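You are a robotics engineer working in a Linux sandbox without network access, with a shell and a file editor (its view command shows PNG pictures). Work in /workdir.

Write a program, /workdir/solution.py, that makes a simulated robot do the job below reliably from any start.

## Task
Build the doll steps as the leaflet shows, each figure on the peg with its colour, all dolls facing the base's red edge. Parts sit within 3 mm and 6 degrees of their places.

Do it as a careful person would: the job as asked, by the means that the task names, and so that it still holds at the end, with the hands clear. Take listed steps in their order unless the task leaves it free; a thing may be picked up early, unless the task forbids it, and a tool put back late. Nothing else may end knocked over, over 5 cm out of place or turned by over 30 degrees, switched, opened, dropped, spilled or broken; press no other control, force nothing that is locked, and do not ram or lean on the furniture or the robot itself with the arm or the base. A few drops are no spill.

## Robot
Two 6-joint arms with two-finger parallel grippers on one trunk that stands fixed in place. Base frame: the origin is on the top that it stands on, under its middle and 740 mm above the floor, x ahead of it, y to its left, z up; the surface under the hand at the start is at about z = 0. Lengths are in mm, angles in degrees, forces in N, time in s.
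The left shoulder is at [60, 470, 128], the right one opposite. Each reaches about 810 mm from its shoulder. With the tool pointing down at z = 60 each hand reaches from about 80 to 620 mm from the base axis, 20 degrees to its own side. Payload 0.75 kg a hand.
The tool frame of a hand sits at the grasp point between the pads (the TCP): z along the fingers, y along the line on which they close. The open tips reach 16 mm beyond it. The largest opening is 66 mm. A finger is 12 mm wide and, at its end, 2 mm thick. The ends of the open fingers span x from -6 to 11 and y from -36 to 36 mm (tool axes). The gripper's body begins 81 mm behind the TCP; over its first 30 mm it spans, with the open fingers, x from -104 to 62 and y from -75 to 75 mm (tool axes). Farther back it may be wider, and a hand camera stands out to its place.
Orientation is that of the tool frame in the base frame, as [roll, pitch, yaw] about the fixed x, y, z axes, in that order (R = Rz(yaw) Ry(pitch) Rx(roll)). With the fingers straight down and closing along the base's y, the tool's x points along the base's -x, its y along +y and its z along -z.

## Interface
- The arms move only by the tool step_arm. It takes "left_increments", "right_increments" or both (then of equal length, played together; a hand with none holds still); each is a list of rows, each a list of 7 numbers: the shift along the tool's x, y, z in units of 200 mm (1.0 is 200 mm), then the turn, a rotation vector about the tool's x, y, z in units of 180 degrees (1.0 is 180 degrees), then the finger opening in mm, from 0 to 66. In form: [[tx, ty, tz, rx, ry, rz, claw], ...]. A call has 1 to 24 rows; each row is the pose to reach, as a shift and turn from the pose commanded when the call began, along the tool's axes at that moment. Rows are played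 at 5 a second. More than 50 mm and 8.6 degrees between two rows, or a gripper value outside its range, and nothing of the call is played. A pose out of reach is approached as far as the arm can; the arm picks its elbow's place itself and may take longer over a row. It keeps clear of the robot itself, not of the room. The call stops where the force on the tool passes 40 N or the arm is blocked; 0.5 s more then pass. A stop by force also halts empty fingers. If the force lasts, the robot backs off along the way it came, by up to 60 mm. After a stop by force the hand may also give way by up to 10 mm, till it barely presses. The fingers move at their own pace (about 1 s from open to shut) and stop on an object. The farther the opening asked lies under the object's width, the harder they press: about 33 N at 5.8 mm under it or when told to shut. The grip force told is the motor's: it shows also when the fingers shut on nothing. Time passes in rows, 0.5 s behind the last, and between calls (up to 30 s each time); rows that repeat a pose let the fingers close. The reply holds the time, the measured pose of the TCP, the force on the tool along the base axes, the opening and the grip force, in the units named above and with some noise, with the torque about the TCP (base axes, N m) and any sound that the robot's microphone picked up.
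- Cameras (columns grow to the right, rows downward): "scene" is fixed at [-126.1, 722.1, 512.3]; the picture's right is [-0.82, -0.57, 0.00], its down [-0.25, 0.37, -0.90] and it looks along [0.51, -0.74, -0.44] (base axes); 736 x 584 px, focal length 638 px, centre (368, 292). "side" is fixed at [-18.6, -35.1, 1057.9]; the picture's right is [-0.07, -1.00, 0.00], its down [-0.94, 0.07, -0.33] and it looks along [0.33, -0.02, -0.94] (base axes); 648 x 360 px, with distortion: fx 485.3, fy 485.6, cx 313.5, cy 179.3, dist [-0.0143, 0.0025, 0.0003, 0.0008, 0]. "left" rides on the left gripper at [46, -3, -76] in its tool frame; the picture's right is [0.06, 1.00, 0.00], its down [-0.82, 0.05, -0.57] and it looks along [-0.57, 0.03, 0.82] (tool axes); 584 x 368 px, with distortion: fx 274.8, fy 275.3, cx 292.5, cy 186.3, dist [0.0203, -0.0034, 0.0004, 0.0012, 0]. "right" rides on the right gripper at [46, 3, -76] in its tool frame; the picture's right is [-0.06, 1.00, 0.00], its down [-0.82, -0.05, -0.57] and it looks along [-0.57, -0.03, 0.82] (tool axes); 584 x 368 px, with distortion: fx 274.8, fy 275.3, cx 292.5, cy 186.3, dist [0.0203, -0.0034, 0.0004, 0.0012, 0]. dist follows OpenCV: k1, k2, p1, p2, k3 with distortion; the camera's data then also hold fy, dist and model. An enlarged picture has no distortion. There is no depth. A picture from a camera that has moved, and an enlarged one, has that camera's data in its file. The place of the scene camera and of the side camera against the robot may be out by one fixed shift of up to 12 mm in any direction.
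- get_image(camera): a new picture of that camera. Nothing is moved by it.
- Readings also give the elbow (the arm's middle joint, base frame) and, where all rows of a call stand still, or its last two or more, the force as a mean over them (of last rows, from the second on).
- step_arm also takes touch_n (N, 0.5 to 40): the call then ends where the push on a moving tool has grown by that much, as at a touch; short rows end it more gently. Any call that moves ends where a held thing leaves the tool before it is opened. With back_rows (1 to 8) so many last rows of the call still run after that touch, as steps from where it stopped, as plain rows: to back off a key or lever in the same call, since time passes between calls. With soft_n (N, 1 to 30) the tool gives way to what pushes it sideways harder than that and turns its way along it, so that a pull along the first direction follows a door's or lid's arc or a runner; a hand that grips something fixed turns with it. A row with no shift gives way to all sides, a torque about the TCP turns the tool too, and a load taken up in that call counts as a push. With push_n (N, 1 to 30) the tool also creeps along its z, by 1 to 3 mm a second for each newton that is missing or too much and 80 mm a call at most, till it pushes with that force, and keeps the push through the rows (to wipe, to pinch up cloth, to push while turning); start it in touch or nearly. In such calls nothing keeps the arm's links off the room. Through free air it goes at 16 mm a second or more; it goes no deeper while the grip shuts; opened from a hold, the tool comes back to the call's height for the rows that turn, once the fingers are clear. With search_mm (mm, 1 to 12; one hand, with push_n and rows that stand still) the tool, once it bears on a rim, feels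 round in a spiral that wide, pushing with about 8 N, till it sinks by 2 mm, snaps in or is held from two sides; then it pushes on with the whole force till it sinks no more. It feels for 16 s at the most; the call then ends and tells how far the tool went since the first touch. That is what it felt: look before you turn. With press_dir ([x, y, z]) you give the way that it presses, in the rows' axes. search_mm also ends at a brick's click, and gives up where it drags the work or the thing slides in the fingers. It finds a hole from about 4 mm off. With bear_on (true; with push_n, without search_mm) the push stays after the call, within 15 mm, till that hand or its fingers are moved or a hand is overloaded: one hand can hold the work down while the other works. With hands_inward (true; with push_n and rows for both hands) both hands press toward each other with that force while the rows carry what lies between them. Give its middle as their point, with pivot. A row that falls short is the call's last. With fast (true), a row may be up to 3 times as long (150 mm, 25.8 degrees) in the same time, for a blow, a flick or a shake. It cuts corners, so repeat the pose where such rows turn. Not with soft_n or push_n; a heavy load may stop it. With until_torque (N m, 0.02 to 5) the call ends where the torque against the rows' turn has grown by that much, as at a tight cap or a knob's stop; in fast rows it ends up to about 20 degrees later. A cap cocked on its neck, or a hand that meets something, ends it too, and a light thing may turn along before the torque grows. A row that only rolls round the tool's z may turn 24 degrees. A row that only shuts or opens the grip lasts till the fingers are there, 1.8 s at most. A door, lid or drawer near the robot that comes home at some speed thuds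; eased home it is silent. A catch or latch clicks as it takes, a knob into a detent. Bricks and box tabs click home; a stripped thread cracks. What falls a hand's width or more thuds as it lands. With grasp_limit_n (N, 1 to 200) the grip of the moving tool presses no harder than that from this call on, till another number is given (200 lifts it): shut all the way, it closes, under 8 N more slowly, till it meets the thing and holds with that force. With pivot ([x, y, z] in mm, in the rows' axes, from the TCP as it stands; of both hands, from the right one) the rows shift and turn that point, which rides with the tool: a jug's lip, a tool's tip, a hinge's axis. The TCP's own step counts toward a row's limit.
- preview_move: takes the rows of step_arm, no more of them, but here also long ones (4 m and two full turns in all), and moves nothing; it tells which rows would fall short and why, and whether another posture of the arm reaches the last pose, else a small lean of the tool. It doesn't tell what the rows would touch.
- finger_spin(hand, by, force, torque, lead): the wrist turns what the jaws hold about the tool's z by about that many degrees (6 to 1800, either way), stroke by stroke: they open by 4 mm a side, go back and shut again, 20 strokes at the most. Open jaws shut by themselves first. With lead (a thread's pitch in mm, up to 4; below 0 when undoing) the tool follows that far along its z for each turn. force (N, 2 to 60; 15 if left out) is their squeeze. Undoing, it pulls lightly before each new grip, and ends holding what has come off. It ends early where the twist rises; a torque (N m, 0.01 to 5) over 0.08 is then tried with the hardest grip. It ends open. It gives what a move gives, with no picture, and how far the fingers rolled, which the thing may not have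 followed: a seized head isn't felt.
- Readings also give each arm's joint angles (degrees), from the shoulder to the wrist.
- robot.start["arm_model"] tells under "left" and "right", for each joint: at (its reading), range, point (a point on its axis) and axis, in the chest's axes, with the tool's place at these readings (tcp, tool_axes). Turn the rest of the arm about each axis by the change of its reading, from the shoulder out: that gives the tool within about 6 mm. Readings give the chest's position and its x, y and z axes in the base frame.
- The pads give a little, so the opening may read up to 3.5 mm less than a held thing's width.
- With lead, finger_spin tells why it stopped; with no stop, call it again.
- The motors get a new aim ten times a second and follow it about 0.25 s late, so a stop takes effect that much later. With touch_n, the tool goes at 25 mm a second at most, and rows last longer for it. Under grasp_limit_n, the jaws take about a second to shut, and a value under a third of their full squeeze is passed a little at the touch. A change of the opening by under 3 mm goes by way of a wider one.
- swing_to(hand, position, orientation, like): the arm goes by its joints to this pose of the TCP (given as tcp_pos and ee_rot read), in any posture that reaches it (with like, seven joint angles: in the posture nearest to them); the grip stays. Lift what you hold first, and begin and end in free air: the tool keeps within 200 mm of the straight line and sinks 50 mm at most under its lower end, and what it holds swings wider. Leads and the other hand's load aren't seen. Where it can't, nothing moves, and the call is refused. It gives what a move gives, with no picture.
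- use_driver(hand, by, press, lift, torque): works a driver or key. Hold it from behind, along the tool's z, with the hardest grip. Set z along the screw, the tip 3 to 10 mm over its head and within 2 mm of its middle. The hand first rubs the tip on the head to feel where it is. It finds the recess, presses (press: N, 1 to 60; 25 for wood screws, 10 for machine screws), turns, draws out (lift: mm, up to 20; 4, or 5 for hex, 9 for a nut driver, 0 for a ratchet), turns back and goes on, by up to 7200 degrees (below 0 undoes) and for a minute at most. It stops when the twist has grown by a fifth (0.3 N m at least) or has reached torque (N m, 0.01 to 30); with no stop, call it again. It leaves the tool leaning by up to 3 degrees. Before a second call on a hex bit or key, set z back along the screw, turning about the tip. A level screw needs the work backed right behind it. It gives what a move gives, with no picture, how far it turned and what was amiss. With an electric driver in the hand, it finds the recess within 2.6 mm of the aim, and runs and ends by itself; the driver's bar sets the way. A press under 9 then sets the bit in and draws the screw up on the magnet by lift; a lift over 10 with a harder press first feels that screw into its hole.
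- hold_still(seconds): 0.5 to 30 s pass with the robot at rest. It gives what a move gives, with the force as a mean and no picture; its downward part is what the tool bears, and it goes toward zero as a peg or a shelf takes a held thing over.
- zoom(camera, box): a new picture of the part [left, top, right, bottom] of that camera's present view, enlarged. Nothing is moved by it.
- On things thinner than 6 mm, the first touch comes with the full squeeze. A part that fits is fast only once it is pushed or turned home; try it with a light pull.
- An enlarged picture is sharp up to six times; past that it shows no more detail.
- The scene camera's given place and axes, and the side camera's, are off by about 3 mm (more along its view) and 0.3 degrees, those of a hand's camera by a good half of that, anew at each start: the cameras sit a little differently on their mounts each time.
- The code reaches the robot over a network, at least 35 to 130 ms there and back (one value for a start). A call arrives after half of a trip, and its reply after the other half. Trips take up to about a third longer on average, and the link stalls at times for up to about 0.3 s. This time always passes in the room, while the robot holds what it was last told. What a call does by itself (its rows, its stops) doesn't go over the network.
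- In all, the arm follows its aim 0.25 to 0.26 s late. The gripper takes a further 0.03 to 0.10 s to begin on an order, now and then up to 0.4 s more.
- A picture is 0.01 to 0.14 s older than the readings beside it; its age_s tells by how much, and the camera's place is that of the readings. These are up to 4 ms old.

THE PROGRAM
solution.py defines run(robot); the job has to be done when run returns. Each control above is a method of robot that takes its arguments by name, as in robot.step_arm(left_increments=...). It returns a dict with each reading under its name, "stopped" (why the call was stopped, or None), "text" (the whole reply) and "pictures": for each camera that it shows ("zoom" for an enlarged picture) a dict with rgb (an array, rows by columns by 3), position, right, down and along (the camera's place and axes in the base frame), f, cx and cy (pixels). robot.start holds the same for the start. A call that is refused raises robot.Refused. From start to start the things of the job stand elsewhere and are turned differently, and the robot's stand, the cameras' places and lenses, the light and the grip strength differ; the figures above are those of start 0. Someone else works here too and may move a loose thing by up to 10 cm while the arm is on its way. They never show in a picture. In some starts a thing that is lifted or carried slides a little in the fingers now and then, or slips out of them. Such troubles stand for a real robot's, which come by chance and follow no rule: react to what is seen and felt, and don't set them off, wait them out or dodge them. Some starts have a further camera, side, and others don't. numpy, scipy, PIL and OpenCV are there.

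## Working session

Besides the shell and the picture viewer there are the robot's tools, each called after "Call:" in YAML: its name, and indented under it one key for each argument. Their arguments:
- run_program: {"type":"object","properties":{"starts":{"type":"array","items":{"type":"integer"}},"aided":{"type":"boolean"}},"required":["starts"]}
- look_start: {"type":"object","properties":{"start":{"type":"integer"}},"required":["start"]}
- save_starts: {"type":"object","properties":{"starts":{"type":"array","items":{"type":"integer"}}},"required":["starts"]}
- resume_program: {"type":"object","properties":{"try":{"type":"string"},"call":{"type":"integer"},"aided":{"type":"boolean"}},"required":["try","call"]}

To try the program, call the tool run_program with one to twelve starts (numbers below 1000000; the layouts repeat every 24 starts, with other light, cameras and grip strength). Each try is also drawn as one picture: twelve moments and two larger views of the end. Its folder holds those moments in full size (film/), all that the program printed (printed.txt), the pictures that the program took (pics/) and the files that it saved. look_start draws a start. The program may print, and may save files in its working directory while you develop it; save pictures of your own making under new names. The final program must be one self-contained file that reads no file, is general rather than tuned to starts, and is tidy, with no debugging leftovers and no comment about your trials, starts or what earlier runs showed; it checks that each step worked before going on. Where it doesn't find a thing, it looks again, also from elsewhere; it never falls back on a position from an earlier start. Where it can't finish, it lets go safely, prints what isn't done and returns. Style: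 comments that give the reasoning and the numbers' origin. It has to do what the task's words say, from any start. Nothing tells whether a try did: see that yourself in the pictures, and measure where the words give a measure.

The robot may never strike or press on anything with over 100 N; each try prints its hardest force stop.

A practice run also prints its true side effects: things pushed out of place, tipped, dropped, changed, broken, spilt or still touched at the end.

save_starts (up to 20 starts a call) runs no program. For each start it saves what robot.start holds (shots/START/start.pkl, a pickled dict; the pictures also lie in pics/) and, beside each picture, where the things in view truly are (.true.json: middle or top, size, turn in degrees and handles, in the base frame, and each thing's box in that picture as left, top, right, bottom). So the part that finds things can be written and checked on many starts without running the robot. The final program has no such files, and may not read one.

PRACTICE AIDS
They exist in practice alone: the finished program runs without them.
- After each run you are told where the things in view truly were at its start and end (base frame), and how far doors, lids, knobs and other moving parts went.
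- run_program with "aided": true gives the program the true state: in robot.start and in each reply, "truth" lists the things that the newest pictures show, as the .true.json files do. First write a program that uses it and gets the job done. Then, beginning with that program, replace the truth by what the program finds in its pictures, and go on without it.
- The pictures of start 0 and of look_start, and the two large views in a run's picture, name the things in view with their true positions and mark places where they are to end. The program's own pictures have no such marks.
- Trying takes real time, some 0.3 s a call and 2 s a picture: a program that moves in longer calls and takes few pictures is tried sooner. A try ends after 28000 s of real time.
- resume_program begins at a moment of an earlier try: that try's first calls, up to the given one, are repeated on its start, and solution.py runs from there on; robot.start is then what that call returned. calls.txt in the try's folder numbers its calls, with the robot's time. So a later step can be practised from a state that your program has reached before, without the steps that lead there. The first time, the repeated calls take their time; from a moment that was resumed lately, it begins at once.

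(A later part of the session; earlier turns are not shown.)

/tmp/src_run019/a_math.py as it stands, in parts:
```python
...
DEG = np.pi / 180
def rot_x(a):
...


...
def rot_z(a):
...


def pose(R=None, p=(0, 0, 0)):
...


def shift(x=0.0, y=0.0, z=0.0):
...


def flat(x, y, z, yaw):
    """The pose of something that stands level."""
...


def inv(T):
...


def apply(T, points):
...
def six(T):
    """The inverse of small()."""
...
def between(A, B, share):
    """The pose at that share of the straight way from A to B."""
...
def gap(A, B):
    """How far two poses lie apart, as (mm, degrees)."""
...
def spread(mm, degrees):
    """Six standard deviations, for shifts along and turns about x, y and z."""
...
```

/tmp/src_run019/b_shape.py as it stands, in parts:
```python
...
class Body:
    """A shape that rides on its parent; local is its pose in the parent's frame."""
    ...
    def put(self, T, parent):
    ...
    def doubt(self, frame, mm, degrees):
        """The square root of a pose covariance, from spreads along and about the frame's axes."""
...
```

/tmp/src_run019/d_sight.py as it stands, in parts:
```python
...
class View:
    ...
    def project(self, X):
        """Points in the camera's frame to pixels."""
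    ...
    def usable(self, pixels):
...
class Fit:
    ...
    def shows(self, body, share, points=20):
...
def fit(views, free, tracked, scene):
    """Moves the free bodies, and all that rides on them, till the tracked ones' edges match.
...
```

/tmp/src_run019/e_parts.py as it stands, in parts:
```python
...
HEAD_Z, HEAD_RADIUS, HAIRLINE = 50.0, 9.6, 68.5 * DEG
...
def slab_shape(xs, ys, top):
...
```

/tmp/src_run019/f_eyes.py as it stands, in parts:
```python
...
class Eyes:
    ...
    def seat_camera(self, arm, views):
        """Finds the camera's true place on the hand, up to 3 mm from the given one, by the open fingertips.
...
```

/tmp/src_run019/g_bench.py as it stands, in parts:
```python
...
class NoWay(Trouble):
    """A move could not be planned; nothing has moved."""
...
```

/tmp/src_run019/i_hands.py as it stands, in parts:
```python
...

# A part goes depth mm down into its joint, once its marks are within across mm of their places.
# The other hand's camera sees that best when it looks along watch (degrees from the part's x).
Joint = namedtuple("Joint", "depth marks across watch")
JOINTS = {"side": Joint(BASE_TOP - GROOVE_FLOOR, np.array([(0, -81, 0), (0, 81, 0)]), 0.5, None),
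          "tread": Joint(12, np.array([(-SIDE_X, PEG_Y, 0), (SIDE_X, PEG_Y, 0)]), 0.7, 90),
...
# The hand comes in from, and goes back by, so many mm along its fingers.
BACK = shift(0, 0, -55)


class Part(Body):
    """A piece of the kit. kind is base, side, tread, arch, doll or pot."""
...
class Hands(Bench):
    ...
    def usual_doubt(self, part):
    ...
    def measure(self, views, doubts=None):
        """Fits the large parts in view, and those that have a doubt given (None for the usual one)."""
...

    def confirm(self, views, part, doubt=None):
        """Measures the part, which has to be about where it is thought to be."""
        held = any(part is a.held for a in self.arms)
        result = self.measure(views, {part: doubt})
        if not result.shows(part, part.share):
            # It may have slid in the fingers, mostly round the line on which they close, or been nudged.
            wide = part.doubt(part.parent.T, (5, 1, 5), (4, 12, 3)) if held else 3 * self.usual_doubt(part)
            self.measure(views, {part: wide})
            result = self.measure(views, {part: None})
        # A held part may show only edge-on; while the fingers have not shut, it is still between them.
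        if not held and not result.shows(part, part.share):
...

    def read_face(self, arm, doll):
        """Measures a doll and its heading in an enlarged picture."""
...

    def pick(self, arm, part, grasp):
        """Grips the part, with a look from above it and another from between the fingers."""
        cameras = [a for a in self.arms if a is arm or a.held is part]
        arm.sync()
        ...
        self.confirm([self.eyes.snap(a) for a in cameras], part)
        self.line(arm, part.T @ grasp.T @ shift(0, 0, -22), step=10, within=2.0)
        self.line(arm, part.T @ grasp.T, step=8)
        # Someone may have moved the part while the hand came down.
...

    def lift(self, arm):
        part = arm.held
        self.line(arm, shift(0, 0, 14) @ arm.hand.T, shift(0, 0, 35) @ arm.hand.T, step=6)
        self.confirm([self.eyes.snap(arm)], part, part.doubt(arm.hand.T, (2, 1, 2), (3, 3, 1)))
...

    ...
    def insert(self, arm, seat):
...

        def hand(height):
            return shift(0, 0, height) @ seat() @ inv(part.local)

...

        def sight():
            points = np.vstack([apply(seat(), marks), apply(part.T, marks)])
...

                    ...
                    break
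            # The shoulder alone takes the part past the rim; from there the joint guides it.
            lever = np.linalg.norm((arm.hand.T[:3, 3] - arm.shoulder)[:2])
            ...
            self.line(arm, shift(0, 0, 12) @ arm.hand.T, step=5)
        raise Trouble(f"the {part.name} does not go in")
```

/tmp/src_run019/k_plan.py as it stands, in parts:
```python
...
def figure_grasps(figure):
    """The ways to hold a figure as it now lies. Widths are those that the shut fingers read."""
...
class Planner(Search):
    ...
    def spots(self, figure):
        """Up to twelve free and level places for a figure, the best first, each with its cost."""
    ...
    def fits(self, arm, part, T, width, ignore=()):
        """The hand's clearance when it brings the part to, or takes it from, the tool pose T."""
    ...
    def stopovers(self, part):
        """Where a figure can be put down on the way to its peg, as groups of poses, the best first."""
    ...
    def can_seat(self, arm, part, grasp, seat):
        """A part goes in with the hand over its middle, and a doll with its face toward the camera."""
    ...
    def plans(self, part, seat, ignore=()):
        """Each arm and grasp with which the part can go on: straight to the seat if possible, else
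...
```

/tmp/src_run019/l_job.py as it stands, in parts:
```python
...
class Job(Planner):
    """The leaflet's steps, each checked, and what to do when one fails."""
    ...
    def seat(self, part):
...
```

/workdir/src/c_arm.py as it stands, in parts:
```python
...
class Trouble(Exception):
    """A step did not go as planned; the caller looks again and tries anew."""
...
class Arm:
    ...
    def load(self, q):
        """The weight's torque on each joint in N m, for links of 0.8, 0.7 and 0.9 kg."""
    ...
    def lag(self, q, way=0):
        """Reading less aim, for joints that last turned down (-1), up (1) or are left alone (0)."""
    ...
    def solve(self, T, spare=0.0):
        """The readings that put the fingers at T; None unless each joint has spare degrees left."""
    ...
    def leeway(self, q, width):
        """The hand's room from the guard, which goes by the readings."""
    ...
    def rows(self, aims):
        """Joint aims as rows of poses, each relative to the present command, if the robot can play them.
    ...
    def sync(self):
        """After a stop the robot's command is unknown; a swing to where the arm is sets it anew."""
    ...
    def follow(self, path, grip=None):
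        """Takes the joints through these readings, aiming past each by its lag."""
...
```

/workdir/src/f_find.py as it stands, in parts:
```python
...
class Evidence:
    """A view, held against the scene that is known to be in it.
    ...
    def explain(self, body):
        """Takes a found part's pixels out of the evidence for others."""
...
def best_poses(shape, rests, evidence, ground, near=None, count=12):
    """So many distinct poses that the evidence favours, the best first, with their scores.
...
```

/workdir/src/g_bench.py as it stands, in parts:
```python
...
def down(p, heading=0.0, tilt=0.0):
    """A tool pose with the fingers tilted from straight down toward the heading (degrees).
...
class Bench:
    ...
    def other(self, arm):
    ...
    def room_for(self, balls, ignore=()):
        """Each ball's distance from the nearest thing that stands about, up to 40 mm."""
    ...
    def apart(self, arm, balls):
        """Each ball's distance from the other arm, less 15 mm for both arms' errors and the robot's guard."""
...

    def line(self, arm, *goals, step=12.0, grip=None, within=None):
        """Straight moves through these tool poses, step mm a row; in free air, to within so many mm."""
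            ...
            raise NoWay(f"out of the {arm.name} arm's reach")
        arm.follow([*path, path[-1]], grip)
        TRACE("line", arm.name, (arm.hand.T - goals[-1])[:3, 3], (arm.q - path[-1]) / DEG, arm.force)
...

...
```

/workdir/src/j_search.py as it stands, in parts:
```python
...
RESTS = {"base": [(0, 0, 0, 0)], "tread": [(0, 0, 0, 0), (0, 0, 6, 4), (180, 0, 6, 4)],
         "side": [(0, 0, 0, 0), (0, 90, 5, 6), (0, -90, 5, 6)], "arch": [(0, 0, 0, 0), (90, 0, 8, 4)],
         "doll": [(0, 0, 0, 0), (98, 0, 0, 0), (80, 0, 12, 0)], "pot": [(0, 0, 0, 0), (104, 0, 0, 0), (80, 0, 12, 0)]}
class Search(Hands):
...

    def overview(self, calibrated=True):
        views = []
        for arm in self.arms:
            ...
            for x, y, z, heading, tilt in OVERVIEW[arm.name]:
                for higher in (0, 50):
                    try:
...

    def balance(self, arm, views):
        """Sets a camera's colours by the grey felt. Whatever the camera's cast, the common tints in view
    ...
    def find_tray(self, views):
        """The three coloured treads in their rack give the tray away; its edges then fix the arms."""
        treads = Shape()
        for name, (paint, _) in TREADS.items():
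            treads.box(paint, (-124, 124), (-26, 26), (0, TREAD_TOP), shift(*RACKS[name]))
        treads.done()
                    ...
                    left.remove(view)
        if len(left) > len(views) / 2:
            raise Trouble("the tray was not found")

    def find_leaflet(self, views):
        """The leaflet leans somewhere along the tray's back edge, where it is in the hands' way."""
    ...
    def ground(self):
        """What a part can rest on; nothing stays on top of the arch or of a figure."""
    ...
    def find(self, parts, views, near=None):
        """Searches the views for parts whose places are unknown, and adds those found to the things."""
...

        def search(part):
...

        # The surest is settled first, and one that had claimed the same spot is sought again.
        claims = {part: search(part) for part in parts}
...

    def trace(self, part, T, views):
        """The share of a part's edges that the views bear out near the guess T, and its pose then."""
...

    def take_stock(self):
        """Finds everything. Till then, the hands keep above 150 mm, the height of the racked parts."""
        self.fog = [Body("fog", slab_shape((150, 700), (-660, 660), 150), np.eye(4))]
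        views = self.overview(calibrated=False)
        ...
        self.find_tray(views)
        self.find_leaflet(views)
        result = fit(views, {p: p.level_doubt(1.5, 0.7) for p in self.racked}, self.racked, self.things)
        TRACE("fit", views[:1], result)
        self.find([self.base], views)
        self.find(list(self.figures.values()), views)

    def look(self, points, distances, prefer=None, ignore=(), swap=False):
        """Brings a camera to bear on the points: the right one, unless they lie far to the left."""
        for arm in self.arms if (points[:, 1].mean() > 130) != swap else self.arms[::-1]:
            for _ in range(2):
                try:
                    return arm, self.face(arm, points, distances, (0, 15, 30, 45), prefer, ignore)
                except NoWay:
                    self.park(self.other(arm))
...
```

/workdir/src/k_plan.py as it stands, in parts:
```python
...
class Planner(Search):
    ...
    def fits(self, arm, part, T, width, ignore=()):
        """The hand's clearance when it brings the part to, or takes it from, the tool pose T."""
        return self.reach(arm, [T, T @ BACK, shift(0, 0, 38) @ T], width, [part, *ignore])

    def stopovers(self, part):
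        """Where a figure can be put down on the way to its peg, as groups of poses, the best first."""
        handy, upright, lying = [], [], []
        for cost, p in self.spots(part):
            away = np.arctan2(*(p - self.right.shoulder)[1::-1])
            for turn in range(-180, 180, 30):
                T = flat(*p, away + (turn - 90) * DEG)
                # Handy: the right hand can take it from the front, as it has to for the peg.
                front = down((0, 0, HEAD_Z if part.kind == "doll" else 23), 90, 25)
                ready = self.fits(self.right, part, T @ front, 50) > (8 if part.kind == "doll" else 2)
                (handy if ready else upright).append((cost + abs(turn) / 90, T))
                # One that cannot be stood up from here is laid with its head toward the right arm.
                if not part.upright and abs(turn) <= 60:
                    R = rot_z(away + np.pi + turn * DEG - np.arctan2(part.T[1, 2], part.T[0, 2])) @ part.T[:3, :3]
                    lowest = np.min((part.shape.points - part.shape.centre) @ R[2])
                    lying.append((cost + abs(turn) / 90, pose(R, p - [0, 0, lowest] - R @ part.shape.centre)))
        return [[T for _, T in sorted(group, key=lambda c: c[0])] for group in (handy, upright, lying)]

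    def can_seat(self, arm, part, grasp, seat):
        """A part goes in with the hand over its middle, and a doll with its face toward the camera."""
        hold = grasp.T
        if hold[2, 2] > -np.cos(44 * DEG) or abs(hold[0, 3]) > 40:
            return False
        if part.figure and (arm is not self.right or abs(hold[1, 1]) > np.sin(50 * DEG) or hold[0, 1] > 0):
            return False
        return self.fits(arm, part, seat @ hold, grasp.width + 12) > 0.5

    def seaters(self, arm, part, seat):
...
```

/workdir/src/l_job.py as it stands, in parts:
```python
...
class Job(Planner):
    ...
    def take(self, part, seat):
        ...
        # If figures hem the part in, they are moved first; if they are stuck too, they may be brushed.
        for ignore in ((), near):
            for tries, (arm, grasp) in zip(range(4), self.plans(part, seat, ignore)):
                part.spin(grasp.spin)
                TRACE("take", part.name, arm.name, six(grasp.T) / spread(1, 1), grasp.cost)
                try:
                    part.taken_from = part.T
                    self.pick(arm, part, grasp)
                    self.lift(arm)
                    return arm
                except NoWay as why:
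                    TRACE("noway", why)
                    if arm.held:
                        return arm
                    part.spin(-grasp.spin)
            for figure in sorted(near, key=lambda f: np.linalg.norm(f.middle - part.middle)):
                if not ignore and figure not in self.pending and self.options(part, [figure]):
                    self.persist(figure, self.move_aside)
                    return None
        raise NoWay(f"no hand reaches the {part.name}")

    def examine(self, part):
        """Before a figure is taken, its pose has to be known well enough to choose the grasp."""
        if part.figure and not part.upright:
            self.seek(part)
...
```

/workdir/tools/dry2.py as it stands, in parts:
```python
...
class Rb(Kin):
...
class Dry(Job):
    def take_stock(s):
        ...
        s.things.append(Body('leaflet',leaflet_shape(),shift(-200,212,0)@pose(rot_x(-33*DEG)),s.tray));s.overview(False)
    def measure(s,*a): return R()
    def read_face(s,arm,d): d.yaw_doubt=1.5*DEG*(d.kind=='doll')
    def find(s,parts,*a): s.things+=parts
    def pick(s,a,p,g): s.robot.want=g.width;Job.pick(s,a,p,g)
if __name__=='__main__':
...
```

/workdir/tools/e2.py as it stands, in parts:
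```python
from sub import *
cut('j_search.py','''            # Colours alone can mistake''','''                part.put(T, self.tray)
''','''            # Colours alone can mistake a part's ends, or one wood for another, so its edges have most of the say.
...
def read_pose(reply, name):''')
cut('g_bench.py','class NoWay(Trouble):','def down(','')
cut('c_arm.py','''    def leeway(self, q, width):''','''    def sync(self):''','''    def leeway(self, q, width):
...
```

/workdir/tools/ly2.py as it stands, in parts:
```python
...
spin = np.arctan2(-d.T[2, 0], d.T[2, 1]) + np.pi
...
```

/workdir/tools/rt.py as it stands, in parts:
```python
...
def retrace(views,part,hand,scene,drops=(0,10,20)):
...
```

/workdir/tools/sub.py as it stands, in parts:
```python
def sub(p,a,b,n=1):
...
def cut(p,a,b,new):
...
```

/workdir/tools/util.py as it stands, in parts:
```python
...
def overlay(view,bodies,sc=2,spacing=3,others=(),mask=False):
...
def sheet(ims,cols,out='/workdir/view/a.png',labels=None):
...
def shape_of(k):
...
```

```bash
cd /workdir/tools; cat > ts7.py <<'EOF'
from ts import *
W,V,truth,_=pickle.load(open(f'/tmp/sv31.pkl','rb'))
for v in V: v.rgb=v.rgb.astype('float32');v.gain=W.eyes.gain[v.arm]
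for k,p in W.figures.items(): p.shape=shape_of(p.name)
p=W.figures[WHITE];E=[Evidence(v,[W.room,*W.things]) for v in V];print({k:v[0].round() for k,v in truth.items()});ims=[]
for T,s in best_poses(p.shape,RESTS['doll'],E,W.ground())[:7]:
    u,T=W.trace(p,T,V);m=apply(T,p.shape.centre);print('%.2f %.2f'%(s,u),m,T[2,2]);b=Body('d',p.shape,T);k=0
    for v in V:
        px=v.project(apply(inv(v.camera),m))
        if v.usable(px) and k<4:
            k+=1;I=cv2.copyMakeBorder(overlay(v,[b],3,3),120,120,120,120,0);x,y=(px*3).astype(int);ims.append(I[y:y+240,x:x+240])
    ims+=[np.zeros((240,240,3),'uint8')]*(4-k)
sheet(ims,8)
EOF
python3 ts7.py
```

```text
{'yellow doll': array([ 392., -375.,   48.]), 'blue doll': array([ 360., -453.,   30.]), 'pink doll': array([ 133., -313.,   30.]), 'white doll': array([200.,  72.,  48.]), 'purple doll': array([466., -49.,  48.]), 'green doll': array([ 127., -136.,   30.]), 'orange doll': array([ 161., -194.,   30.]), 'red doll': array([ 267., -499.,   11.]), 'pot': array([ 207., -447.,   30.]), 'black doll': array([ 535., -281.,   35.])}
0.95 0.48 [199.03  71.94  47.9 ] 1.0
0.82 0.51 [199.41  72.02  47.9 ] 1.0
0.72 0.44 [199.45  71.75  47.9 ] 1.0
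0.59 0.63 [ 358.42 -452.96   29.9 ] 1.0
0.52 0.31 [ 209.46 -446.72   29.9 ] 0.9999999999999999
0.49 0.31 [ 206.74 -443.96   29.9 ] 1.0
0.37 0.42 [547.08 329.92  31.96] 0.026921012181295098
```

View /workdir/view/a.png

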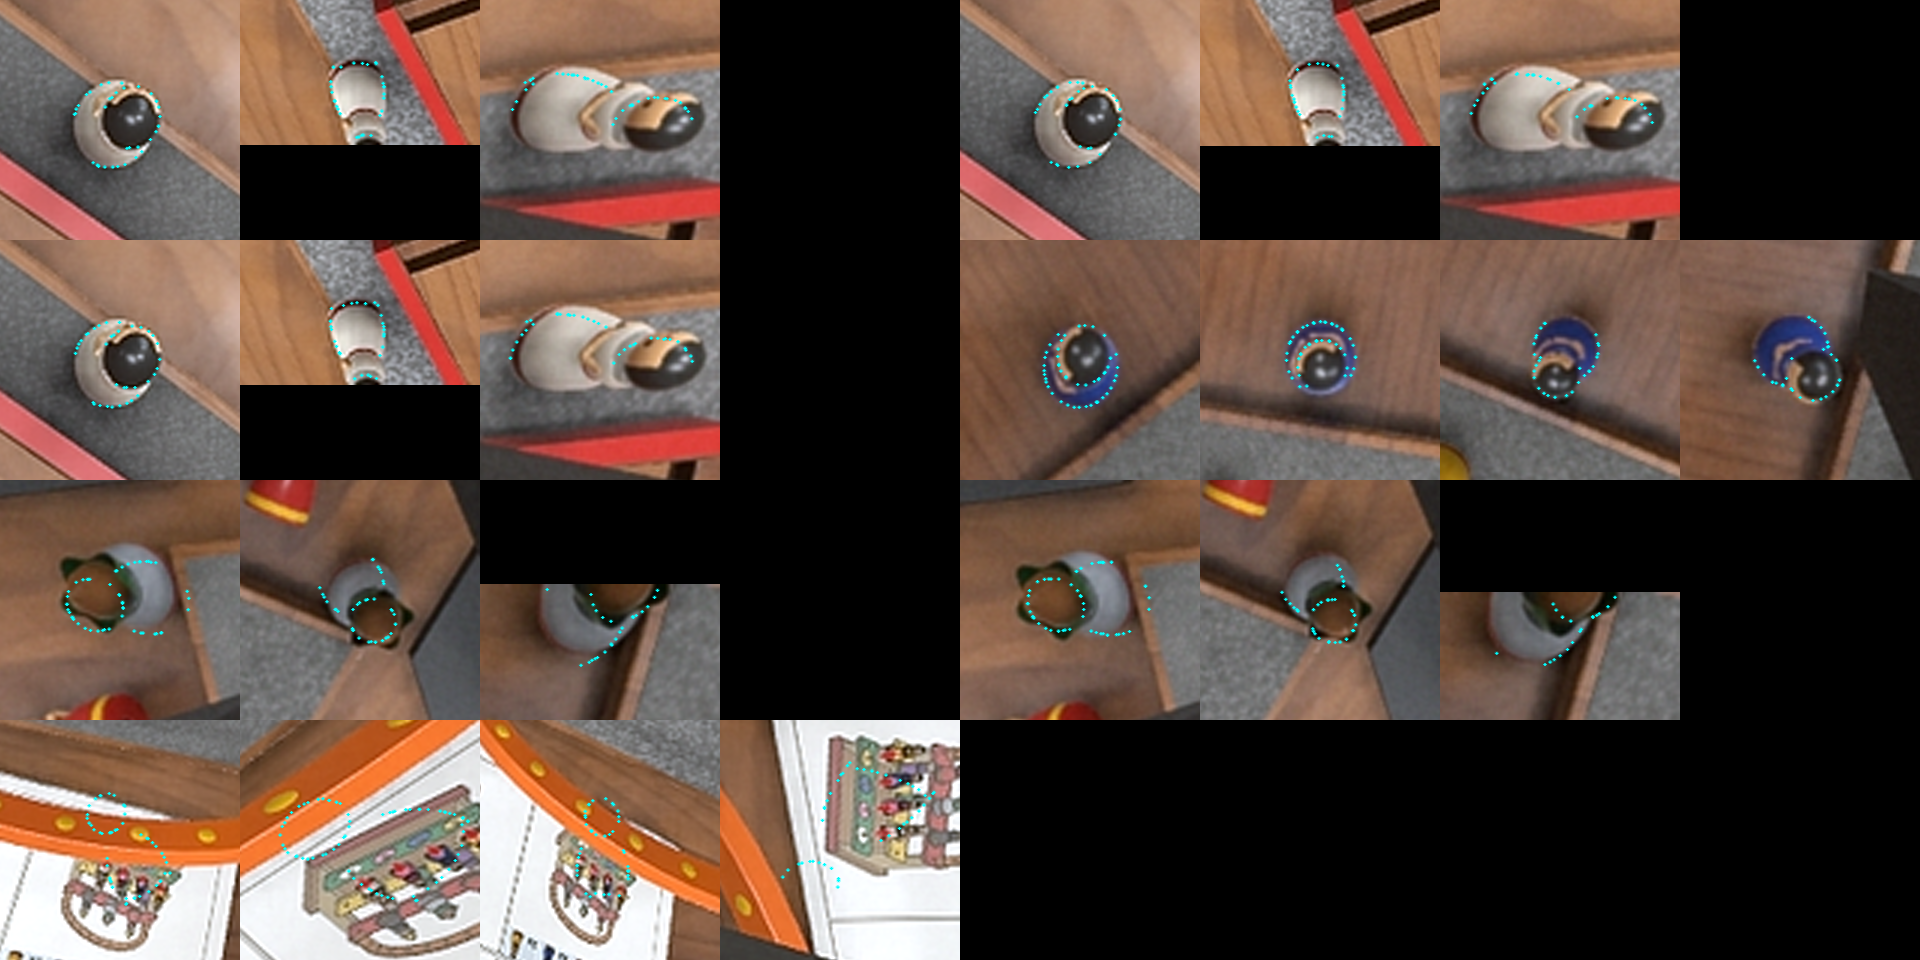

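```bash
cd /workdir/tools; cat > e3.py <<'EOF'
from sub import *
cut('j_search.py','''        # The surest is settled first''','''    def trace(self''','''        # The surest is settled first, and its pixels then speak for no other.
        for part in sorted(parts, key=lambda p: -search(p)[0][1]) if parts[1:] else parts:
            guesses = search(part)
            first = apply(guesses[0][0], part.shape.centre)
            # Figures have one shape and colours of their own, so a strong score settles a figure's place.
            sure = part.figure and guesses[0][1] > 0.8
            traced = [(score, *self.trace(part, T, views)) for T, score in guesses
                      if score > 0.1 and not (sure and np.linalg.norm(apply(T, part.shape.centre) - first) > 45)]
            # Colours alone can mistake a part's ends, or one wood for another, so the edges have most of the say.
            _, support, T = max(traced, key=lambda t: (t[0] + 0.2) * t[1] ** 3, default=(0, 0, None))
            TRACE("found", part.name, first, guesses[0][1], support,
                  *(() if T is None else (apply(T, part.shape.centre), np.arccos(T[2, 2].clip(-1, 1)) / DEG)))
            if sure or support > 0.45:
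                part.put(T, self.tray)
                part.seated, part.yaw_doubt = False, np.pi * (part.kind == "doll")
                self.things.append(part)
                for e in evidence:
                    e.explain(part)

''')

# ---- hands
cut('i_hands.py','''    def confirm(self, views''','''    def read_face(''','''    def retrace(self, views, part):
        """A held part may have slid along the pads, mostly down, and turned round the line on which they close."""
        hand, start = part.parent.T, part.local
        tries = [(3, start)]
        for drop in (0, -8, 10, 20, 30):
            part.local = shift(*drop * hand[2, :3] * [-1, 0, -1]) @ start
            for mm, degrees in (((5, 1, 5), (4, 12, 3)), (1, 2)):
                result = fit(views, {part: part.doubt(hand, mm, degrees)}, [part], self.things)
            tries.append((result.seen[part] * (result.support[part] - 0.35), part.local))
        part.local = max(tries, key=lambda t: t[0])[1]

    def confirm(self, views, part, doubt=None):
        """Measures the part, which has to be about where it is thought to be."""
        held = any(part is a.held for a in self.arms)
        result = self.measure(views, {part: doubt})
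        if not result.shows(part, part.share):
            if held and part.kind != "base":
                self.retrace(views, part)
            else:
                self.measure(views, {part: 3 * self.usual_doubt(part)})
            result = self.measure(views, {part: None})
        # A held part may show only edge-on; while the fingers have not shut, it is still between them.
        if not held and not result.shows(part, part.share):
            raise Trouble(f"the {part.name} is not where it was")
        return result

''')
sub('i_hands.py','''        self.line(arm, part.T @ grasp.T @ shift(0, 0, -22), step=10, within=2.0)
''','''        # The way down and up again is put to the robot's guard first, so that the hand is not caught below.
        T = part.T @ grasp.T
        arm.rows(self.course(arm, [shift(0, 0, -2) @ T, shift(0, 0, 35 * (part.kind != "base")) @ T], 12))
        self.line(arm, T @ shift(0, 0, -22), step=10, within=2.0)
''')
cut('g_bench.py','''    def line(self, arm''','''        arm.follow([*path, path[-1]], grip)''','''    def course(self, arm, goals, step):
        """The readings along straight moves through these tool poses, step mm apart."""
        poses = []
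        for A, B in zip([arm.hand.T, *goals], goals):
            n = int(max(np.divide(gap(A, B), (step, step / 4)))) + 1
            poses += [between(A, B, (k + 1) / n) for k in range(n)]
        path = [arm.solve(T) for T in poses]
        if any(q is None for q in path) or np.max(abs(np.diff([arm.q, *path], axis=0))) > 25 * DEG:
            raise NoWay(f"out of the {arm.name} arm's reach")
        return path

    def line(self, arm, *goals, step=12.0, within=None):
        """Straight moves through these tool poses, step mm a row; in free air, to within so many mm."""
        path = self.course(arm, goals, step)
''')
sub('g_bench.py','arm.follow([*path, path[-1]], grip)','arm.follow([*path, path[-1]])')

# ---- insert
sub('i_hands.py','''# A part goes depth mm down into its joint, once its marks are within across mm of their places.
''','''# A part goes depth mm down into its joint, once its marks are within across mm of their places.
# A side has half a millimetre of play each way and no taper. It enters with its front end dipped and
# 1.5 mm short of the groove's end, and slides up to that as it is levelled.
''')
cut('i_hands.py','''        def hand(height):''','''        def sight():''','''        dipped = part.kind == "side"
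        entry = shift(0, 1.5, 2) @ pose(rot_x(1.4 * DEG)) if dipped else np.eye(4)

        def hand(height, offset=entry):
            return shift(0, 0, height) @ seat() @ offset @ inv(part.local)

        def miss(offset):
            """How far the marks are beside, and each of them above, their places."""
            off = apply(part.T, marks) - apply(seat() @ offset, marks)
            return np.linalg.norm(off[:, :2], axis=1).max(), off[:, 2]

''')
cut('i_hands.py','''            # The shoulder alone takes''','''        raise Trouble(f"the {part.name} does not go in")''','''            beside, above = miss(entry)
            if beside < 3:
                # The shoulder alone takes the part past the rim; from there the joint guides it.
                lever = np.linalg.norm((arm.hand.T[:3, 3] - arm.shoulder)[:2])
                drop = (above.max() - depth + 3) / lever
                arm.follow([arm.q + np.eye(6)[1] * drop * share for share in (0.25, 0.5, 0.7, 0.85, 1)])
                TRACE("entered", six(inv(seat()) @ part.T) / spread(1, 1), arm.force)
                self.line(arm, *[hand(depth - 3, shift(0, -1.5, 0))] * dipped, hand(-1, np.eye(4)), step=2.5)
                sight()
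                beside, above = miss(np.eye(4))
                if beside < 4 and above.max() < 0.5 * depth:
                    return
                TRACE("BLOCKED")
                self.line(arm, shift(0, 0, 12) @ arm.hand.T, step=5)
            else:
                TRACE("ADRIFT", beside)
                arm.sync()
''')

# ---- plan
sub('k_plan.py','''[T, T @ BACK, shift(0, 0, 38) @ T]''','''[T, T @ shift(0, 0, -22), T @ BACK, shift(0, 0, 38) @ T]''')
cut('k_plan.py','''    def stopovers(self, part):''','''    def can_seat(''','''    def stopovers(self, part):
        """Where a figure can be put down on the way to its peg, as groups of poses, the best group first.

        It stands where the right hand can take it from the front, as it has to for the peg; or it stands; or,
        if it can't be stood up from where it lies, it lies where the right hand can do that; or it lies elsewhere.
        """
        handy, upright, turnable, lying = groups = [], [], [], []
        grasp = next(figure_grasps(part))
        front = down((0, 0, HEAD_Z if part.kind == "doll" else 23), 90, 25)
        for (cost, p), turn in product(self.spots(part), range(-180, 180, 30)):
            away, cost = np.arctan2(*(p - self.right.shoulder)[1::-1]), cost + abs(turn) / 90
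            T = flat(*p, away + (turn - 90) * DEG)
            ready = self.fits(self.right, part, T @ front, 50) > (8 if part.kind == "doll" else 2)
            (handy if ready else upright).append((cost, T))
            if not part.upright and np.linalg.norm(p - part.taken_from[:3, 3]) > 10:
                R = rot_z(away + np.pi + turn * DEG - np.arctan2(part.T[1, 2], part.T[0, 2])) @ part.T[:3, :3]
                lowest = np.min((part.shape.points - part.shape.centre) @ R[2])
                T = pose(R, p - [0, 0, lowest] - R @ part.shape.centre)
                # It may roll a little when let go, so the grasp has to work at other headings too.
                ready = all(self.fits(self.right, part, shift(*p) @ flat(0, 0, 0, roll * DEG) @ shift(*-p) @ T
                                      @ flat(0, 0, 0, grasp.spin) @ grasp.T @ shift(0, 0, -3), grasp.opening) > 0.3
                            for roll in (-12, 12))
                # Chance picks among the others, so that a figure is not laid on the same one for ever.
                turnable.append((cost, T)) if ready else lying.append((cost + 3 * self.rng.uniform(), T))
        return [[T for _, T in sorted(group, key=lambda c: c[0])] for group in groups]

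''')
sub('k_plan.py',''' and np.linalg.norm(p - part.taken_from[:3, 3]) > 10:''',':')
sub('k_plan.py','''                turnable.append((cost, T)) if ready else lying.append((cost + 3 * self.rng.uniform(), T))
''','''                (turnable if ready else lying).append((cost + (2 - ready) * self.rng.uniform(), T))
''')
sub('k_plan.py','''Chance picks among the others, so that a figure is not laid on the same one for ever.''','''Chance has a say, so that a figure is not laid on the same place for ever.''')

# ---- take
cut('l_job.py','''        for ignore in ((), near):''','''            for figure in sorted(near''','''        for ignore in ((), near):
            failed = []
            for arm, grasp in self.plans(part, seat, ignore):
                # Six grasps are tried at the most, and none that is much like one that failed.
                T = part.T @ flat(0, 0, 0, grasp.spin) @ grasp.T
                if any(max(gap(T, other)) < 10 for other in failed):
                    continue
                part.spin(grasp.spin)
                TRACE("take", part.name, arm.name, six(grasp.T) / spread(1, 1), grasp.cost)
                try:
                    part.taken_from = part.T
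                    self.pick(arm, part, grasp)
                    self.lift(arm)
                    return arm
                except NoWay as why:
                    TRACE("noway", why)
                    if arm.held:
                        return arm
                    part.spin(-grasp.spin)
                    failed.append(T)
                if len(failed) == 6:
                    break
''')
EOF
python3 e3.py; ./p2.sh ts6.py; python3 ly2.py 2>&1 | tail -4
```

```text
24 33s blu 2.0/0.71 e5>3 | pur 1.2/0.58 e1>2 | pin 1.9/0.67 e3>2 | ora 2.2/0.69 e3>0 | yel 2.1/0.62 e3>2 | pot 1.7/0.73 e4>3 t104/104 | gre 1.7/0.53 e7>6 t92/98 | whi 1.7/0.57 e4>4 | red 1.8/0.71 e3>2 | bla 1.2/0.64 e1>2
26 33s blu 1.8/0.68 e3>1 | pur 1.5/0.62 e2>2 | pin 1.6/0.54 e5>6 t94/98 | ora 1.3/0.64 e1>2 | yel 1.4/0.44 e6>3 <<<<< | pot 2.6/0.48 e2>4 <<<<< | gre 1.9/0.64 e2>1 | whi 1.4/0.69 e2>1 | red 1.5/0.56 e2>3 | bla 2.3/0.71 e5>1
29 33s blu 1.8/0.67 e1>3 | pur 2.2/0.68 e2>1 | pin 1.0/0.68 e4>1 | ora 1.7/0.71 e3>3 | yel 1.3/0.71 e5>3 | pot 1.6/0.54 e3>1 | gre 1.6/0.65 e4>2 | whi 1.5/0.69 e0>1 | red 2.5/0.73 e2>1 | bla 1.9/0.68 e2>1
31 32s blu 1.2/0.67 e3>1 | pur 2.2/0.76 e2>1 | pin 2.0/0.65 e2>3 | ora 1.5/0.69 e4>3 | yel 2.2/0.73 e1>1 | pot 1.8/0.39 e1>2 <<<<< | gre 1.2/0.59 e3>3 | whi 1.0/0.51 e3>4 | red 1.6/0.73 e2>3 t101/98 | bla 1.8/0.67 e2>1
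32 33s blu 2.0/0.66 e13>2 t99/98 | pur 1.6/0.66 e3>1 t99/98 | pin 2.2/0.69 e2>1 | ora 2.3/0.58 e3>2 | yel 1.3/0.58 e2>1 | pot 1.7/0.52 e0>1 | gre 1.4/0.60 e5>3 t99/98 | whi 1.6/0.73 e1>2 | red 2.4/0.80 e1>2 | bla 1.2/0.69 e3>3
37 31s blu 1.5/0.70 e9>1 t100/98 | pur 0.5/0.56 e4>1 | pin 2.1/0.62 e3>1 | ora 1.9/0.66 e2>1 | yel 0.9/0.62 e2>1 | pot 1.4/0.32 e1>3 <<<<< | gre 1.7/0.71 e3>2 | whi 2.0/0.64 e2>3 | red 1.2/0.52 e2>2 | bla 1.1/0.67 e3>3
38 35s blu 1.7/0.67 e1>2 | pur 1.7/0.74 e4>4 | pin 2.3/0.68 e3>1 | ora 2.1/0.70 e3>3 | yel 2.3/0.69 e5>4 t54/66 | pot 2.1/0.45 e3>4 <<<<< | gre 1.6/0.69 e2>1 | whi 1.5/0.66 e4>3 | red 1.9/0.62 e2>2 | bla 2.2/0.72 e1>2
45 35s blu 2.2/0.66 e2>1 | pur 1.9/0.65 e3>1 | pin 1.4/0.66 e4>2 | ora 1.1/0.72 e4>3 t97/98 | yel 1.7/0.72 e2>2 | pot 1.7/0.52 e2>2 | gre 1.7/0.69 e3>2 | whi 2.6/0.74 e5>3 t74/75 | red 1.7/0.67 e3>1 | bla 2.1/0.66 e2>1
[126, 18, 16, 128]
44 None -100.0 [  77.01    1.74  166.01 -178.66   42.67   -0.35]
52 None -100.0 [  76.88   -4.82  161.96 -178.26   24.07   -0.92]
62 None -100.0 [  76.73   -7.97  155.66 -173.88    4.64   -5.45]
```

```bash
cd /workdir/tools; cat > e4.py <<'EOF'
from sub import *
sub('i_hands.py','''    def pick(self, arm, part, grasp):
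        """Grips the part, with a look from above it and another from between the fingers."""
''','''    def pick(self, arm, part, grasp, rise=0.0):
        """Grips the part, with a look from above it and another from between the fingers.

        The way down, and up again by rise mm, is first put to the robot's guard, lest the hand be caught below.
        """
''')
cut('i_hands.py','''        # The way down and up again is put''','''        self.line(arm, T @ shift(0, 0, -22)''','''        T = part.T @ grasp.T
        arm.rows([q - arm.lag(q) for q in self.course(arm, [shift(0, 0, -2) @ T, shift(0, 0, rise) @ T], 12)])
''')
sub('i_hands.py','''        self.line(arm, shift(0, 0, 14) @ arm.hand.T, shift(0, 0, 35) @ arm.hand.T, step=6)''','''        self.line(arm, shift(0, 0, 14) @ arm.hand.T, shift(0, 0, LIFT) @ arm.hand.T, step=6)''')
sub('i_hands.py','''BACK = shift(0, 0, -55)
''','''BACK = shift(0, 0, -55)
# A part is lifted so many mm straight up, which clears the racks, the pegs and the tray's rim.
LIFT = 35.0
''')
sub('k_plan.py','shift(0, 0, 38) @ T]','shift(0, 0, LIFT + 3) @ T]')
sub('l_job.py','''                    self.pick(arm, part, grasp)
                    self.lift(arm)''','''                    self.pick(arm, part, grasp, LIFT)
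                    self.lift(arm)''')
sub('tools/dry2.py','def pick(s,a,p,g): s.robot.want=g.width;Job.pick(s,a,p,g)','def pick(s,a,p,g,*k): s.robot.want=g.width;Job.pick(s,a,p,g,*k)')
sub('tools/dry2.py','def measure(s,*a): return R()','def measure(s,*a): return R()\n    def retrace(s,*a): pass')
sub('j_search.py','''    def overview(self, calibrated=True):
''','''    def overview(self, calibrated=True, raised=0):
''')
sub('j_search.py','for higher in (0, 50):','for higher in (raised, raised + 50):')
sub('j_search.py','''        """The three coloured treads in their rack give the tray away; its edges then fix the arms."""''','''        """The three coloured treads in their rack give the tray away; its edges then fix the arms.

        Tells whether it was found, that is, in at least a third of each camera's views.
        """''')
sub('j_search.py','''        if len(left) > len(views) / 2:
            raise Trouble("the tray was not found")
''','''        return all(3 * sum(v.arm is arm for v in left) <= 2 * sum(v.arm is arm for v in views) for arm in self.arms)
''')
cut('j_search.py','''        self.fog = [Body("fog", slab_shape((150, 700)''','''        self.find_leaflet(views)''','''        for raised in (0, 35):
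            self.things, self.fog = [], [Body("fog", slab_shape((150, 700), (-660, 660), 150), np.eye(4))]
            views = self.overview(False, raised)
            for arm in self.arms:
                self.eyes.seat_camera(arm, [v for v in views if v.arm is arm])
                self.balance(arm, [v for v in views if v.arm is arm])
            if self.find_tray(views):
                break
        else:
            raise Trouble("the tray was not found")
        self.fog = []
''')
sub('j_search.py','''        self.find([self.base], views)
''','''        self.find([self.base], views)
        if self.base not in self.things:
            # What has not been found may still be in the way.
            self.fog = [Body("fog", slab_shape((150, 700), (-660, 660), 90), np.eye(4))]
            views += self.overview(raised=20)
            self.fog = []
            self.find([self.base], views)
        if self.base not in self.things:
            raise Trouble("the base was not found")
''')
EOF
python3 e4.py; export OMP_NUM_THREADS=1; (python3 dry2.py 0 1 2 3 4 5 6 7 8 9 10 11 > /tmp/a.txt 2>&1 & python3 dry2.py 12 13 14 15 16 17 18 19 20 21 22 23 > /tmp/b.txt 2>&1; wait); cat /tmp/a.txt /tmp/b.txt | sed 's/fir0.0 sec0.0//; s/~22//g' | cut -c1-420
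```

```text
0 49s rows 2962 missing [] yel0.0>(385,-520) ora2.0>(355,-325) Br16/16 fir0.0  sec0.0 greL0.5   yelL0.0 redL0.0 arcL0.0 bla0.0 pot2.7>(284,-176 lying) pot0.0>(280,-205) pot0.0  red5.2>(280,-205) red0.0  ora0.0 ~11  gre0.0 >(340,-295) gre0.0 ~11 pur0.0   whi0.0 pin0.0 blu0.0  yel0.0 ~11 
1 37s rows 2662 missing [] bla0.0>(385,-520) whi0.0>(280,-235) red1.2>(430,-415) yel1.1>(430,-325) Br16/16 fir0.0  sec0.0 greL0.5  yelL0.0 redL0.0 arcL0.0 bla0.0 pot0.0 red0.0  ora0.0>(130,-130) ora0.0 ~11 gre0.0 pur0.0  whi0.0  pin0.0  blu0.0  yel0.0 
2 54s rows 2862 missing [] yel0.0 >(385,-415) whi1.8>(385,-520) bluL1.1>(220,-175) Br16/16  greL0.5  yelL0.0 redL0.0 arcL0.0 bla0.5>(295,-235) bla0.8  pot0.8 red1.1 ora0.0  gre0.0 ~11 pur0.0  whi0.0 ~11   pin1.9 >(369,-293 lying) pin-0.5>(340,-295) pin0.0 blu0.0  yel0.0 ~11 
3 34s rows 2600 missing [] pur0.0>(355,-325) ora0.5>(355,-520) bla1.8>(310,-400) Br16/16 fir0.0  sec0.0 greL0.5  yelL0.0 redL0.0 arcL0.0 bla0.0 pot0.0 red0.0 ora0.0 ~11  gre0.0  pur0.0  whi0.0 pin0.0 blu-0.5>(340,-295) blu0.0  yel0.0 
4 54s rows 3022 missing [] yel0.0 >(235,-190)  whi0.9>(440,-460 lying)  blu2.5>(310,-265)  ora0.9 >(364,-387 lying)  red0.8>(130,-175) Br16/16  greL0.5  yelL0.0 redL0.0 arcL0.0 bla0.8>(325,-520) bla1.1  pot0.0  red1.1  ora-0.5>(130,-175) ora0.0 gre0.0 pur0.0  whi-0.5>(385,-415) whi0.0 pin0.0 blu0.0  yel0.0 
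5 28s rows 2346 missing [] pur1.5>(265,-220) Bl42/42 fir0.0  sec0.0 greL0.5  yelL0.0 redL0.0 arcL0.0 bla0.0 pot0.0 red0.2  ora0.0  gre0.0 pur0.0  whi0.0 pin0.0 blu0.2 yel1.1 
Trying again, as no hand reaches the black doll.
Trying again, as no hand reaches the black doll.
6 32s rows 2477 missing [] yel0.5 >(385,-520) !no hand reaches the black doll !no hand reaches the black doll red0.0>(340,-325) Br28/28 fir0.0  sec0.0 bla1.0 >(220,-160) greL0.5   yelL0.0 redL0.0 arcL0.0 bla0.0 pot0.0 red0.0  ora0.0 gre0.0  pur0.0  whi0.0 pin0.0 blu0.0  yel0.0 
Trying again, as no hand reaches the pot.
Trying again, as no hand reaches the pot.
Trying again, as no hand reaches the pot.
Trying again, as no hand reaches the pot.
7 47s rows 2556 missing ['pot'] whi0.2>(265,-220) pur0.8>(325,-325) Br15/15 fir0.0  sec0.0 greL0.5 ~11  yelL0.0 redL0.0 arcL0.0 bla0.0 !no hand reaches the pot !no hand reaches the pot red1.9>(436,-493 lying) red-0.5>(415,-520) red0.0  ora0.0  gre0.5  pur0.0  whi0.0 pin0.8 blu0.0  yel0.0  !no hand reaches the pot !no hand reaches the pot
8 53s rows 2833 missing [] gre1.9>(276,-192 lying) ora0.2 >(385,-520) yel2.0>(385,-430) pur0.0>(265,-280)   Br16/16 fir0.0  sec0.0  greL0.5  yelL0.0 redL0.0 arcL0.0 bla0.0 pot0.0 red0.0  ora0.0 gre-0.5 >(385,-520) gre0.0 pur0.0  whi0.0 pin0.2 blu0.5>(235,-190) blu0.0  yel0.0 
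9 44s rows 2569 missing [] bla0.0>(385,-520) ora1.2>(355,-325) Br25/25 fir0.0  sec0.0 greL0.5 ~11  yelL0.0 redL0.0 arcL0.0 bla0.0 pot0.0 red0.0  ora0.0 gre0.0 pur0.2 whi0.0 pin0.2  blu0.0  yel1.9 >(353,-268 lying)  yel-0.5>(235,-190) yel0.0 
10 42s rows 2726 missing [] blu0.0>(235,-190) pur0.2>(385,-520) gre0.0>(130,-145) whi1.7 >(445,-460)  red0.5>(250,-280) ora5.5>(338,-433 lying) Br13/13 fir0.0  sec0.0  greL0.5  yelL0.0 redL0.0 arcL0.0 bla0.0 pot0.0 red0.0  ora-0.5>(340,-295) ora0.0 gre0.0 pur0.0  whi0.0  pin0.0 blu0.0  yel0.0 
11 31s rows 2414 missing [] pur0.0>(385,-520) ora0.0>(400,-430) yel3.5>(130,-130)  Br16/16  greL0.5  yelL0.0 redL0.0 arcL0.0 bla0.0>(355,-325) bla0.8 pot0.0 ~11 red0.8  ora0.0 gre0.0  pur0.0  whi0.0 pin0.5  blu0.0  yel0.0 
12 43s rows 2779 missing [] yel0.8>(400,-520) blu1.2>(265,-235) bla1.2>(385,-340) red0.2>(130,-205) Br29/29 fir0.0  sec0.0 greL0.5 ~11  yelL0.0 redL0.0 arcL0.0 bla0.0  pot0.0 red0.0 ora0.2  gre0.0  pur3.2>(404,-332 lying) pur-0.5>(385,-415) pur0.0 whi0.0 pin0.2 blu0.0  yel0.0   
13 38s rows 2738 missing [] red0.0>(130,-175) pot0.0>(265,-265) yel1.8>(430,-505) Br29/29 fir0.0  sec0.0 greL0.5  yelL0.0 redL0.0 arcL0.0 bla1.2>(220,-175) bla0.0  pot0.0  red0.0  ora0.0 gre0.2 pur0.2 whi0.0 pin0.0 blu-0.5>(340,-295) blu0.0 ~11 yel0.0  
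14 34s rows 2486 missing [] pur0.8 >(370,-355)  red0.8>(385,-520) Br15/15 fir0.0  sec0.0  greL0.5 ~11  yelL0.0 redL0.0 arcL0.0 bla0.2 pot0.8 red0.0  ora0.0 gre0.0 pur0.0  whi0.0  pin0.2  blu0.0  yel0.0>(235,-190) yel0.0 
15 36s rows 2606 missing [] red0.2>(265,-220) whi1.2>(355,-310) ora1.5>(160,-235) blu2.5>(310,-520) Br15/15 fir0.0  sec0.0 greL0.5 ~11  yelL0.0 redL0.0 arcL0.0 bla0.0 pot0.0  red0.0  ora0.0 ~11 gre0.0  pur0.0  whi0.0 pin0.0 blu0.0  yel0.0>(235,-190) yel0.0 
16 49s rows 2956 missing [] pur0.0>(385,-520) ora1.5>(385,-400) whi1.2>(130,-85) Br17/17 fir0.0  sec0.0 greL0.5   yelL0.0 redL0.0 arcL0.0 bla0.0 gre1.7>(310,-235) pot2.6>(278,-295 lying) pot-1.0>(475,-415) pot0.0 red0.0 ora0.0 ~11 gre0.0  ~11 pur0.0   whi0.0 pin0.0>(385,-415) pin0.0 blu0.0  yel0.0 ~11 
Trying again, as no hand reaches the red doll.
Trying again, as no hand reaches the red doll.
Trying again, as no hand reaches the red doll.
Trying again, as no hand reaches the red doll.
17 34s rows 2538 missing ['red doll'] pot0.0>(280,-220) whi0.8>(385,-520) yel2.2>(265,-310) Br16/16  greL0.5  yelL0.0 redL0.0 arcL0.0 bla0.0 pot0.0 !no hand reaches the red doll !no hand reaches the red doll ora0.0 gre0.0  pur0.0  whi0.0 pin0.0 blu-0.5>(235,-190) blu0.0  yel0.0  !no hand reaches the red doll !no hand reaches the red doll
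18 40s rows 2689 missing [] pur0.0>(385,-415) blu0.0>(385,-520) pot0.0>(430,-340) Br34/34 fir0.0  sec0.0 greL0.5   yelL0.0 redL0.0 arcL0.0 bla0.0 pot0.0 red0.2 ora0.0  gre0.5  pur0.0   whi0.0 pin0.0 blu0.0  yel5.0>(340,-295) yel0.0 
19 30s rows 2387 missing [] pot0.0>(385,-520) pin0.0>(355,-310)  Br9/9 fir0.0  sec0.0  greL0.5 ~11  yelL0.0 redL0.0 arcL0.0 bla0.0  pot0.0 red0.0  ora0.0 ~11  gre0.0  pur0.0  whi0.0 pin0.0 blu0.0  yel0.0 
Trying again, as no hand reaches the red doll.
Trying again, as no hand reaches the red doll.
Trying again, as no hand reaches the red doll.
Trying again, as no hand reaches the red doll.
20 36s rows 2485 missing ['red doll'] ora2.2>(385,-520) whi0.0>(130,-145) Bl40/40  fir0.0  sec0.0 greL0.5  yelL0.0 redL0.0 arcL0.0 bla1.8>(235,-190) bla0.0 pot0.0 !no hand reaches the red doll !no hand reaches the red doll ora0.0 gre0.2 pur0.2  whi0.0 pin0.0 blu0.0  yel0.0>(235,-190) yel0.0  !no hand reaches the red doll !no hand reaches the red doll
21 47s rows 2710 missing [] red2.7>(385,-520) blu0.2>(220,-190) Bl38/38  fir0.0  sec0.0  greL0.5 ~11 yelL0.0 redL0.0 arcL0.0 bla0.0 pot0.0 red0.0  ora2.9>(414,-328 lying) ora-0.5>(340,-295) ora0.0 gre2.0>(340,-295) gre0.0 pur0.0  whi-1.0>(340,-295) whi0.0  pin0.0  blu0.0  yel0.0 
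22 35s rows 2705 missing [] pur0.2>(370,-355) yel2.8>(385,-520)  Br16/16 fir0.0  sec0.0  greL0.5  yelL0.0 redL0.0 arcL0.0 bla0.0 pot0.5>(295,-205) pot0.0  red0.0  ora0.0 ~11  gre6.7>(235,-190) gre0.0 pur0.0  whi0.0 pin0.0 blu0.0  yel0.0 
23 41s rows 2711 missing [] ora0.0>(385,-520) whi4.4>(338,-433 lying) red0.0>(265,-220) pur2.2>(340,-355) Br35/35 fir0.0  sec0.0 greL0.5   yelL0.0 redL0.0 arcL0.0 bla0.0 pot0.0 red0.0 ora0.0 ~11 gre0.0 pur0.0  whi-0.5>(340,-295) whi0.0  pin0.2  blu0.0  yel0.0 
```

```bash
cd /workdir/tools; cat > ly4.py <<'EOF'
from dry2 import *
for n,name in ((7,'pot'),(17,'red doll'),(20,'red doll'),(1,'pot')):
    j=Dry(Rb(n));j.n=n;j.overview=lambda *a:[];j.take_stock();p=[f for f in j.figures.values() if f.name==name][0];a=j.right
    print(n,name,p.T[:3,3],p.T[:3,2]);res=[]
    for g in figure_grasps(p):
        T=p.T@flat(0,0,0,g.spin)@g.T
        if T[2,2]>-.5: continue
        P=[T,T@shift(0,0,-22),T@BACK,shift(0,0,38)@T];Q=[a.solve(x,3) for x in P]
        if any(q is None for q in Q): continue
        balls=np.array([a.balls(q,g.opening) for q in Q]);room=np.min(j.room_for(balls,[p])-3*(balls[...,3]>3),1)
        lee=np.array([a.leeway(q,g.opening) for q in Q]);res.append((min(room.min(),lee.min()),room,lee,Q[0]/DEG))
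    for r in sorted(res,key=lambda r:-r[0])[:4]: print('  %.1f'%r[0],*r[1:])
EOF
python3 ly4.py; cd /workdir; python3 tools/truths2.py 2>/dev/null | grep -n "^7\|^17\|^20" | cut -c1-400
```

```text
7 pot [ 203. -451.    0.] [0. 0. 1.]
  -1.3 [-1.28 12.63 37.   31.12] [ 0.28  8.99 22.26  2.8 ] [ 25.78  -7.35 146.31 -13.29  63.81 -20.93]
  -2.7 [ 0.17  5.67 28.31 30.61] [-2.73  6.33 20.39 -2.35] [ 37.46   3.2  144.23 -22.35  71.18 162.18]
  -2.9 [-2.89 14.28 37.   30.94] [ 3.41 12.11 25.29  5.07] [ -8.83  -6.72 145.61  11.93  64.32  18.77]
  -3.4 [-3.39 12.35 37.   30.73] [ 9.48 18.07 31.11  9.48] [ 20.14  -5.63 144.37  -9.1   65.22 -14.29]
17 red doll [ 156. -439.   17.] [0. 0. 1.]
  -19.0 [-1.01  9.44 37.   19.06] [-18.98  -2.96  29.52  13.52] [ 17.28 -32.91 151.87   0.28  73.04   1.17]
  -20.6 [21.89 34.56 37.   35.87] [-20.64  -3.53  27.27  12.42] [ 16.99 -20.13 146.82   0.43  78.3    0.81]
  -21.4 [21.91 34.38 37.   31.63] [-21.36  -5.65  25.85  10.51] [ 24.16 -20.39 147.04  -2.95  78.21  -5.6 ]
  -21.4 [21.93 34.25 37.   30.12] [-21.39  -5.65  25.41   9.21] [  9.82 -20.57 147.18   3.8   78.16   7.23]
20 red doll [ 137. -424.   16.] [0. 0. 1.]
  -24.4 [-11.27   1.17  24.41  12.98] [-24.44  -8.99  28.32  -2.96] [ 25.99 -35.97 153.75   1.94  74.09   8.27]
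  -24.4 [-12.21   0.74  30.71  14.04] [-24.44  -8.99  28.32   1.52] [ 31.26 -35.72 153.62  -0.16  74.1   -0.68]
  -24.5 [10.7  23.82 37.   25.56] [-24.47  -8.31  23.34   1.89] [ 31.44 -22.41 148.84  -0.24  78.57  -0.46]
  -25.2 [-10.94   1.33  23.21  11.74] [-25.15  -8.99  28.32  -3.76] [ 36.52 -36.06 153.8   -2.25  74.08  -9.64]
1 pot [ 214. -467.    0.] [0. 0. 1.]
  3.2 [ 3.23  8.99 33.26 29.19] [ 5.44 14.17 27.79  7.3 ] [ 25.01  -1.98 144.92 -19.93  66.4  157.84]
  2.8 [ 4.21 14.16 37.   32.37] [ 2.82 11.35 24.55  7.67] [ 22.52  -7.52 146.49 -16.87  62.38 -26.79]
  1.2 [ 1.23 20.05 32.3  32.64] [ 1.56 10.02 23.16  6.85] [-21.04  -7.91 146.92  17.51  62.06  27.83]
  1.2 [ 1.2   7.78 28.06 29.69] [ 8.35 17.39 32.11  8.35] [ 28.27   4.97 141.57 -21.7   72.16 162.27]
```

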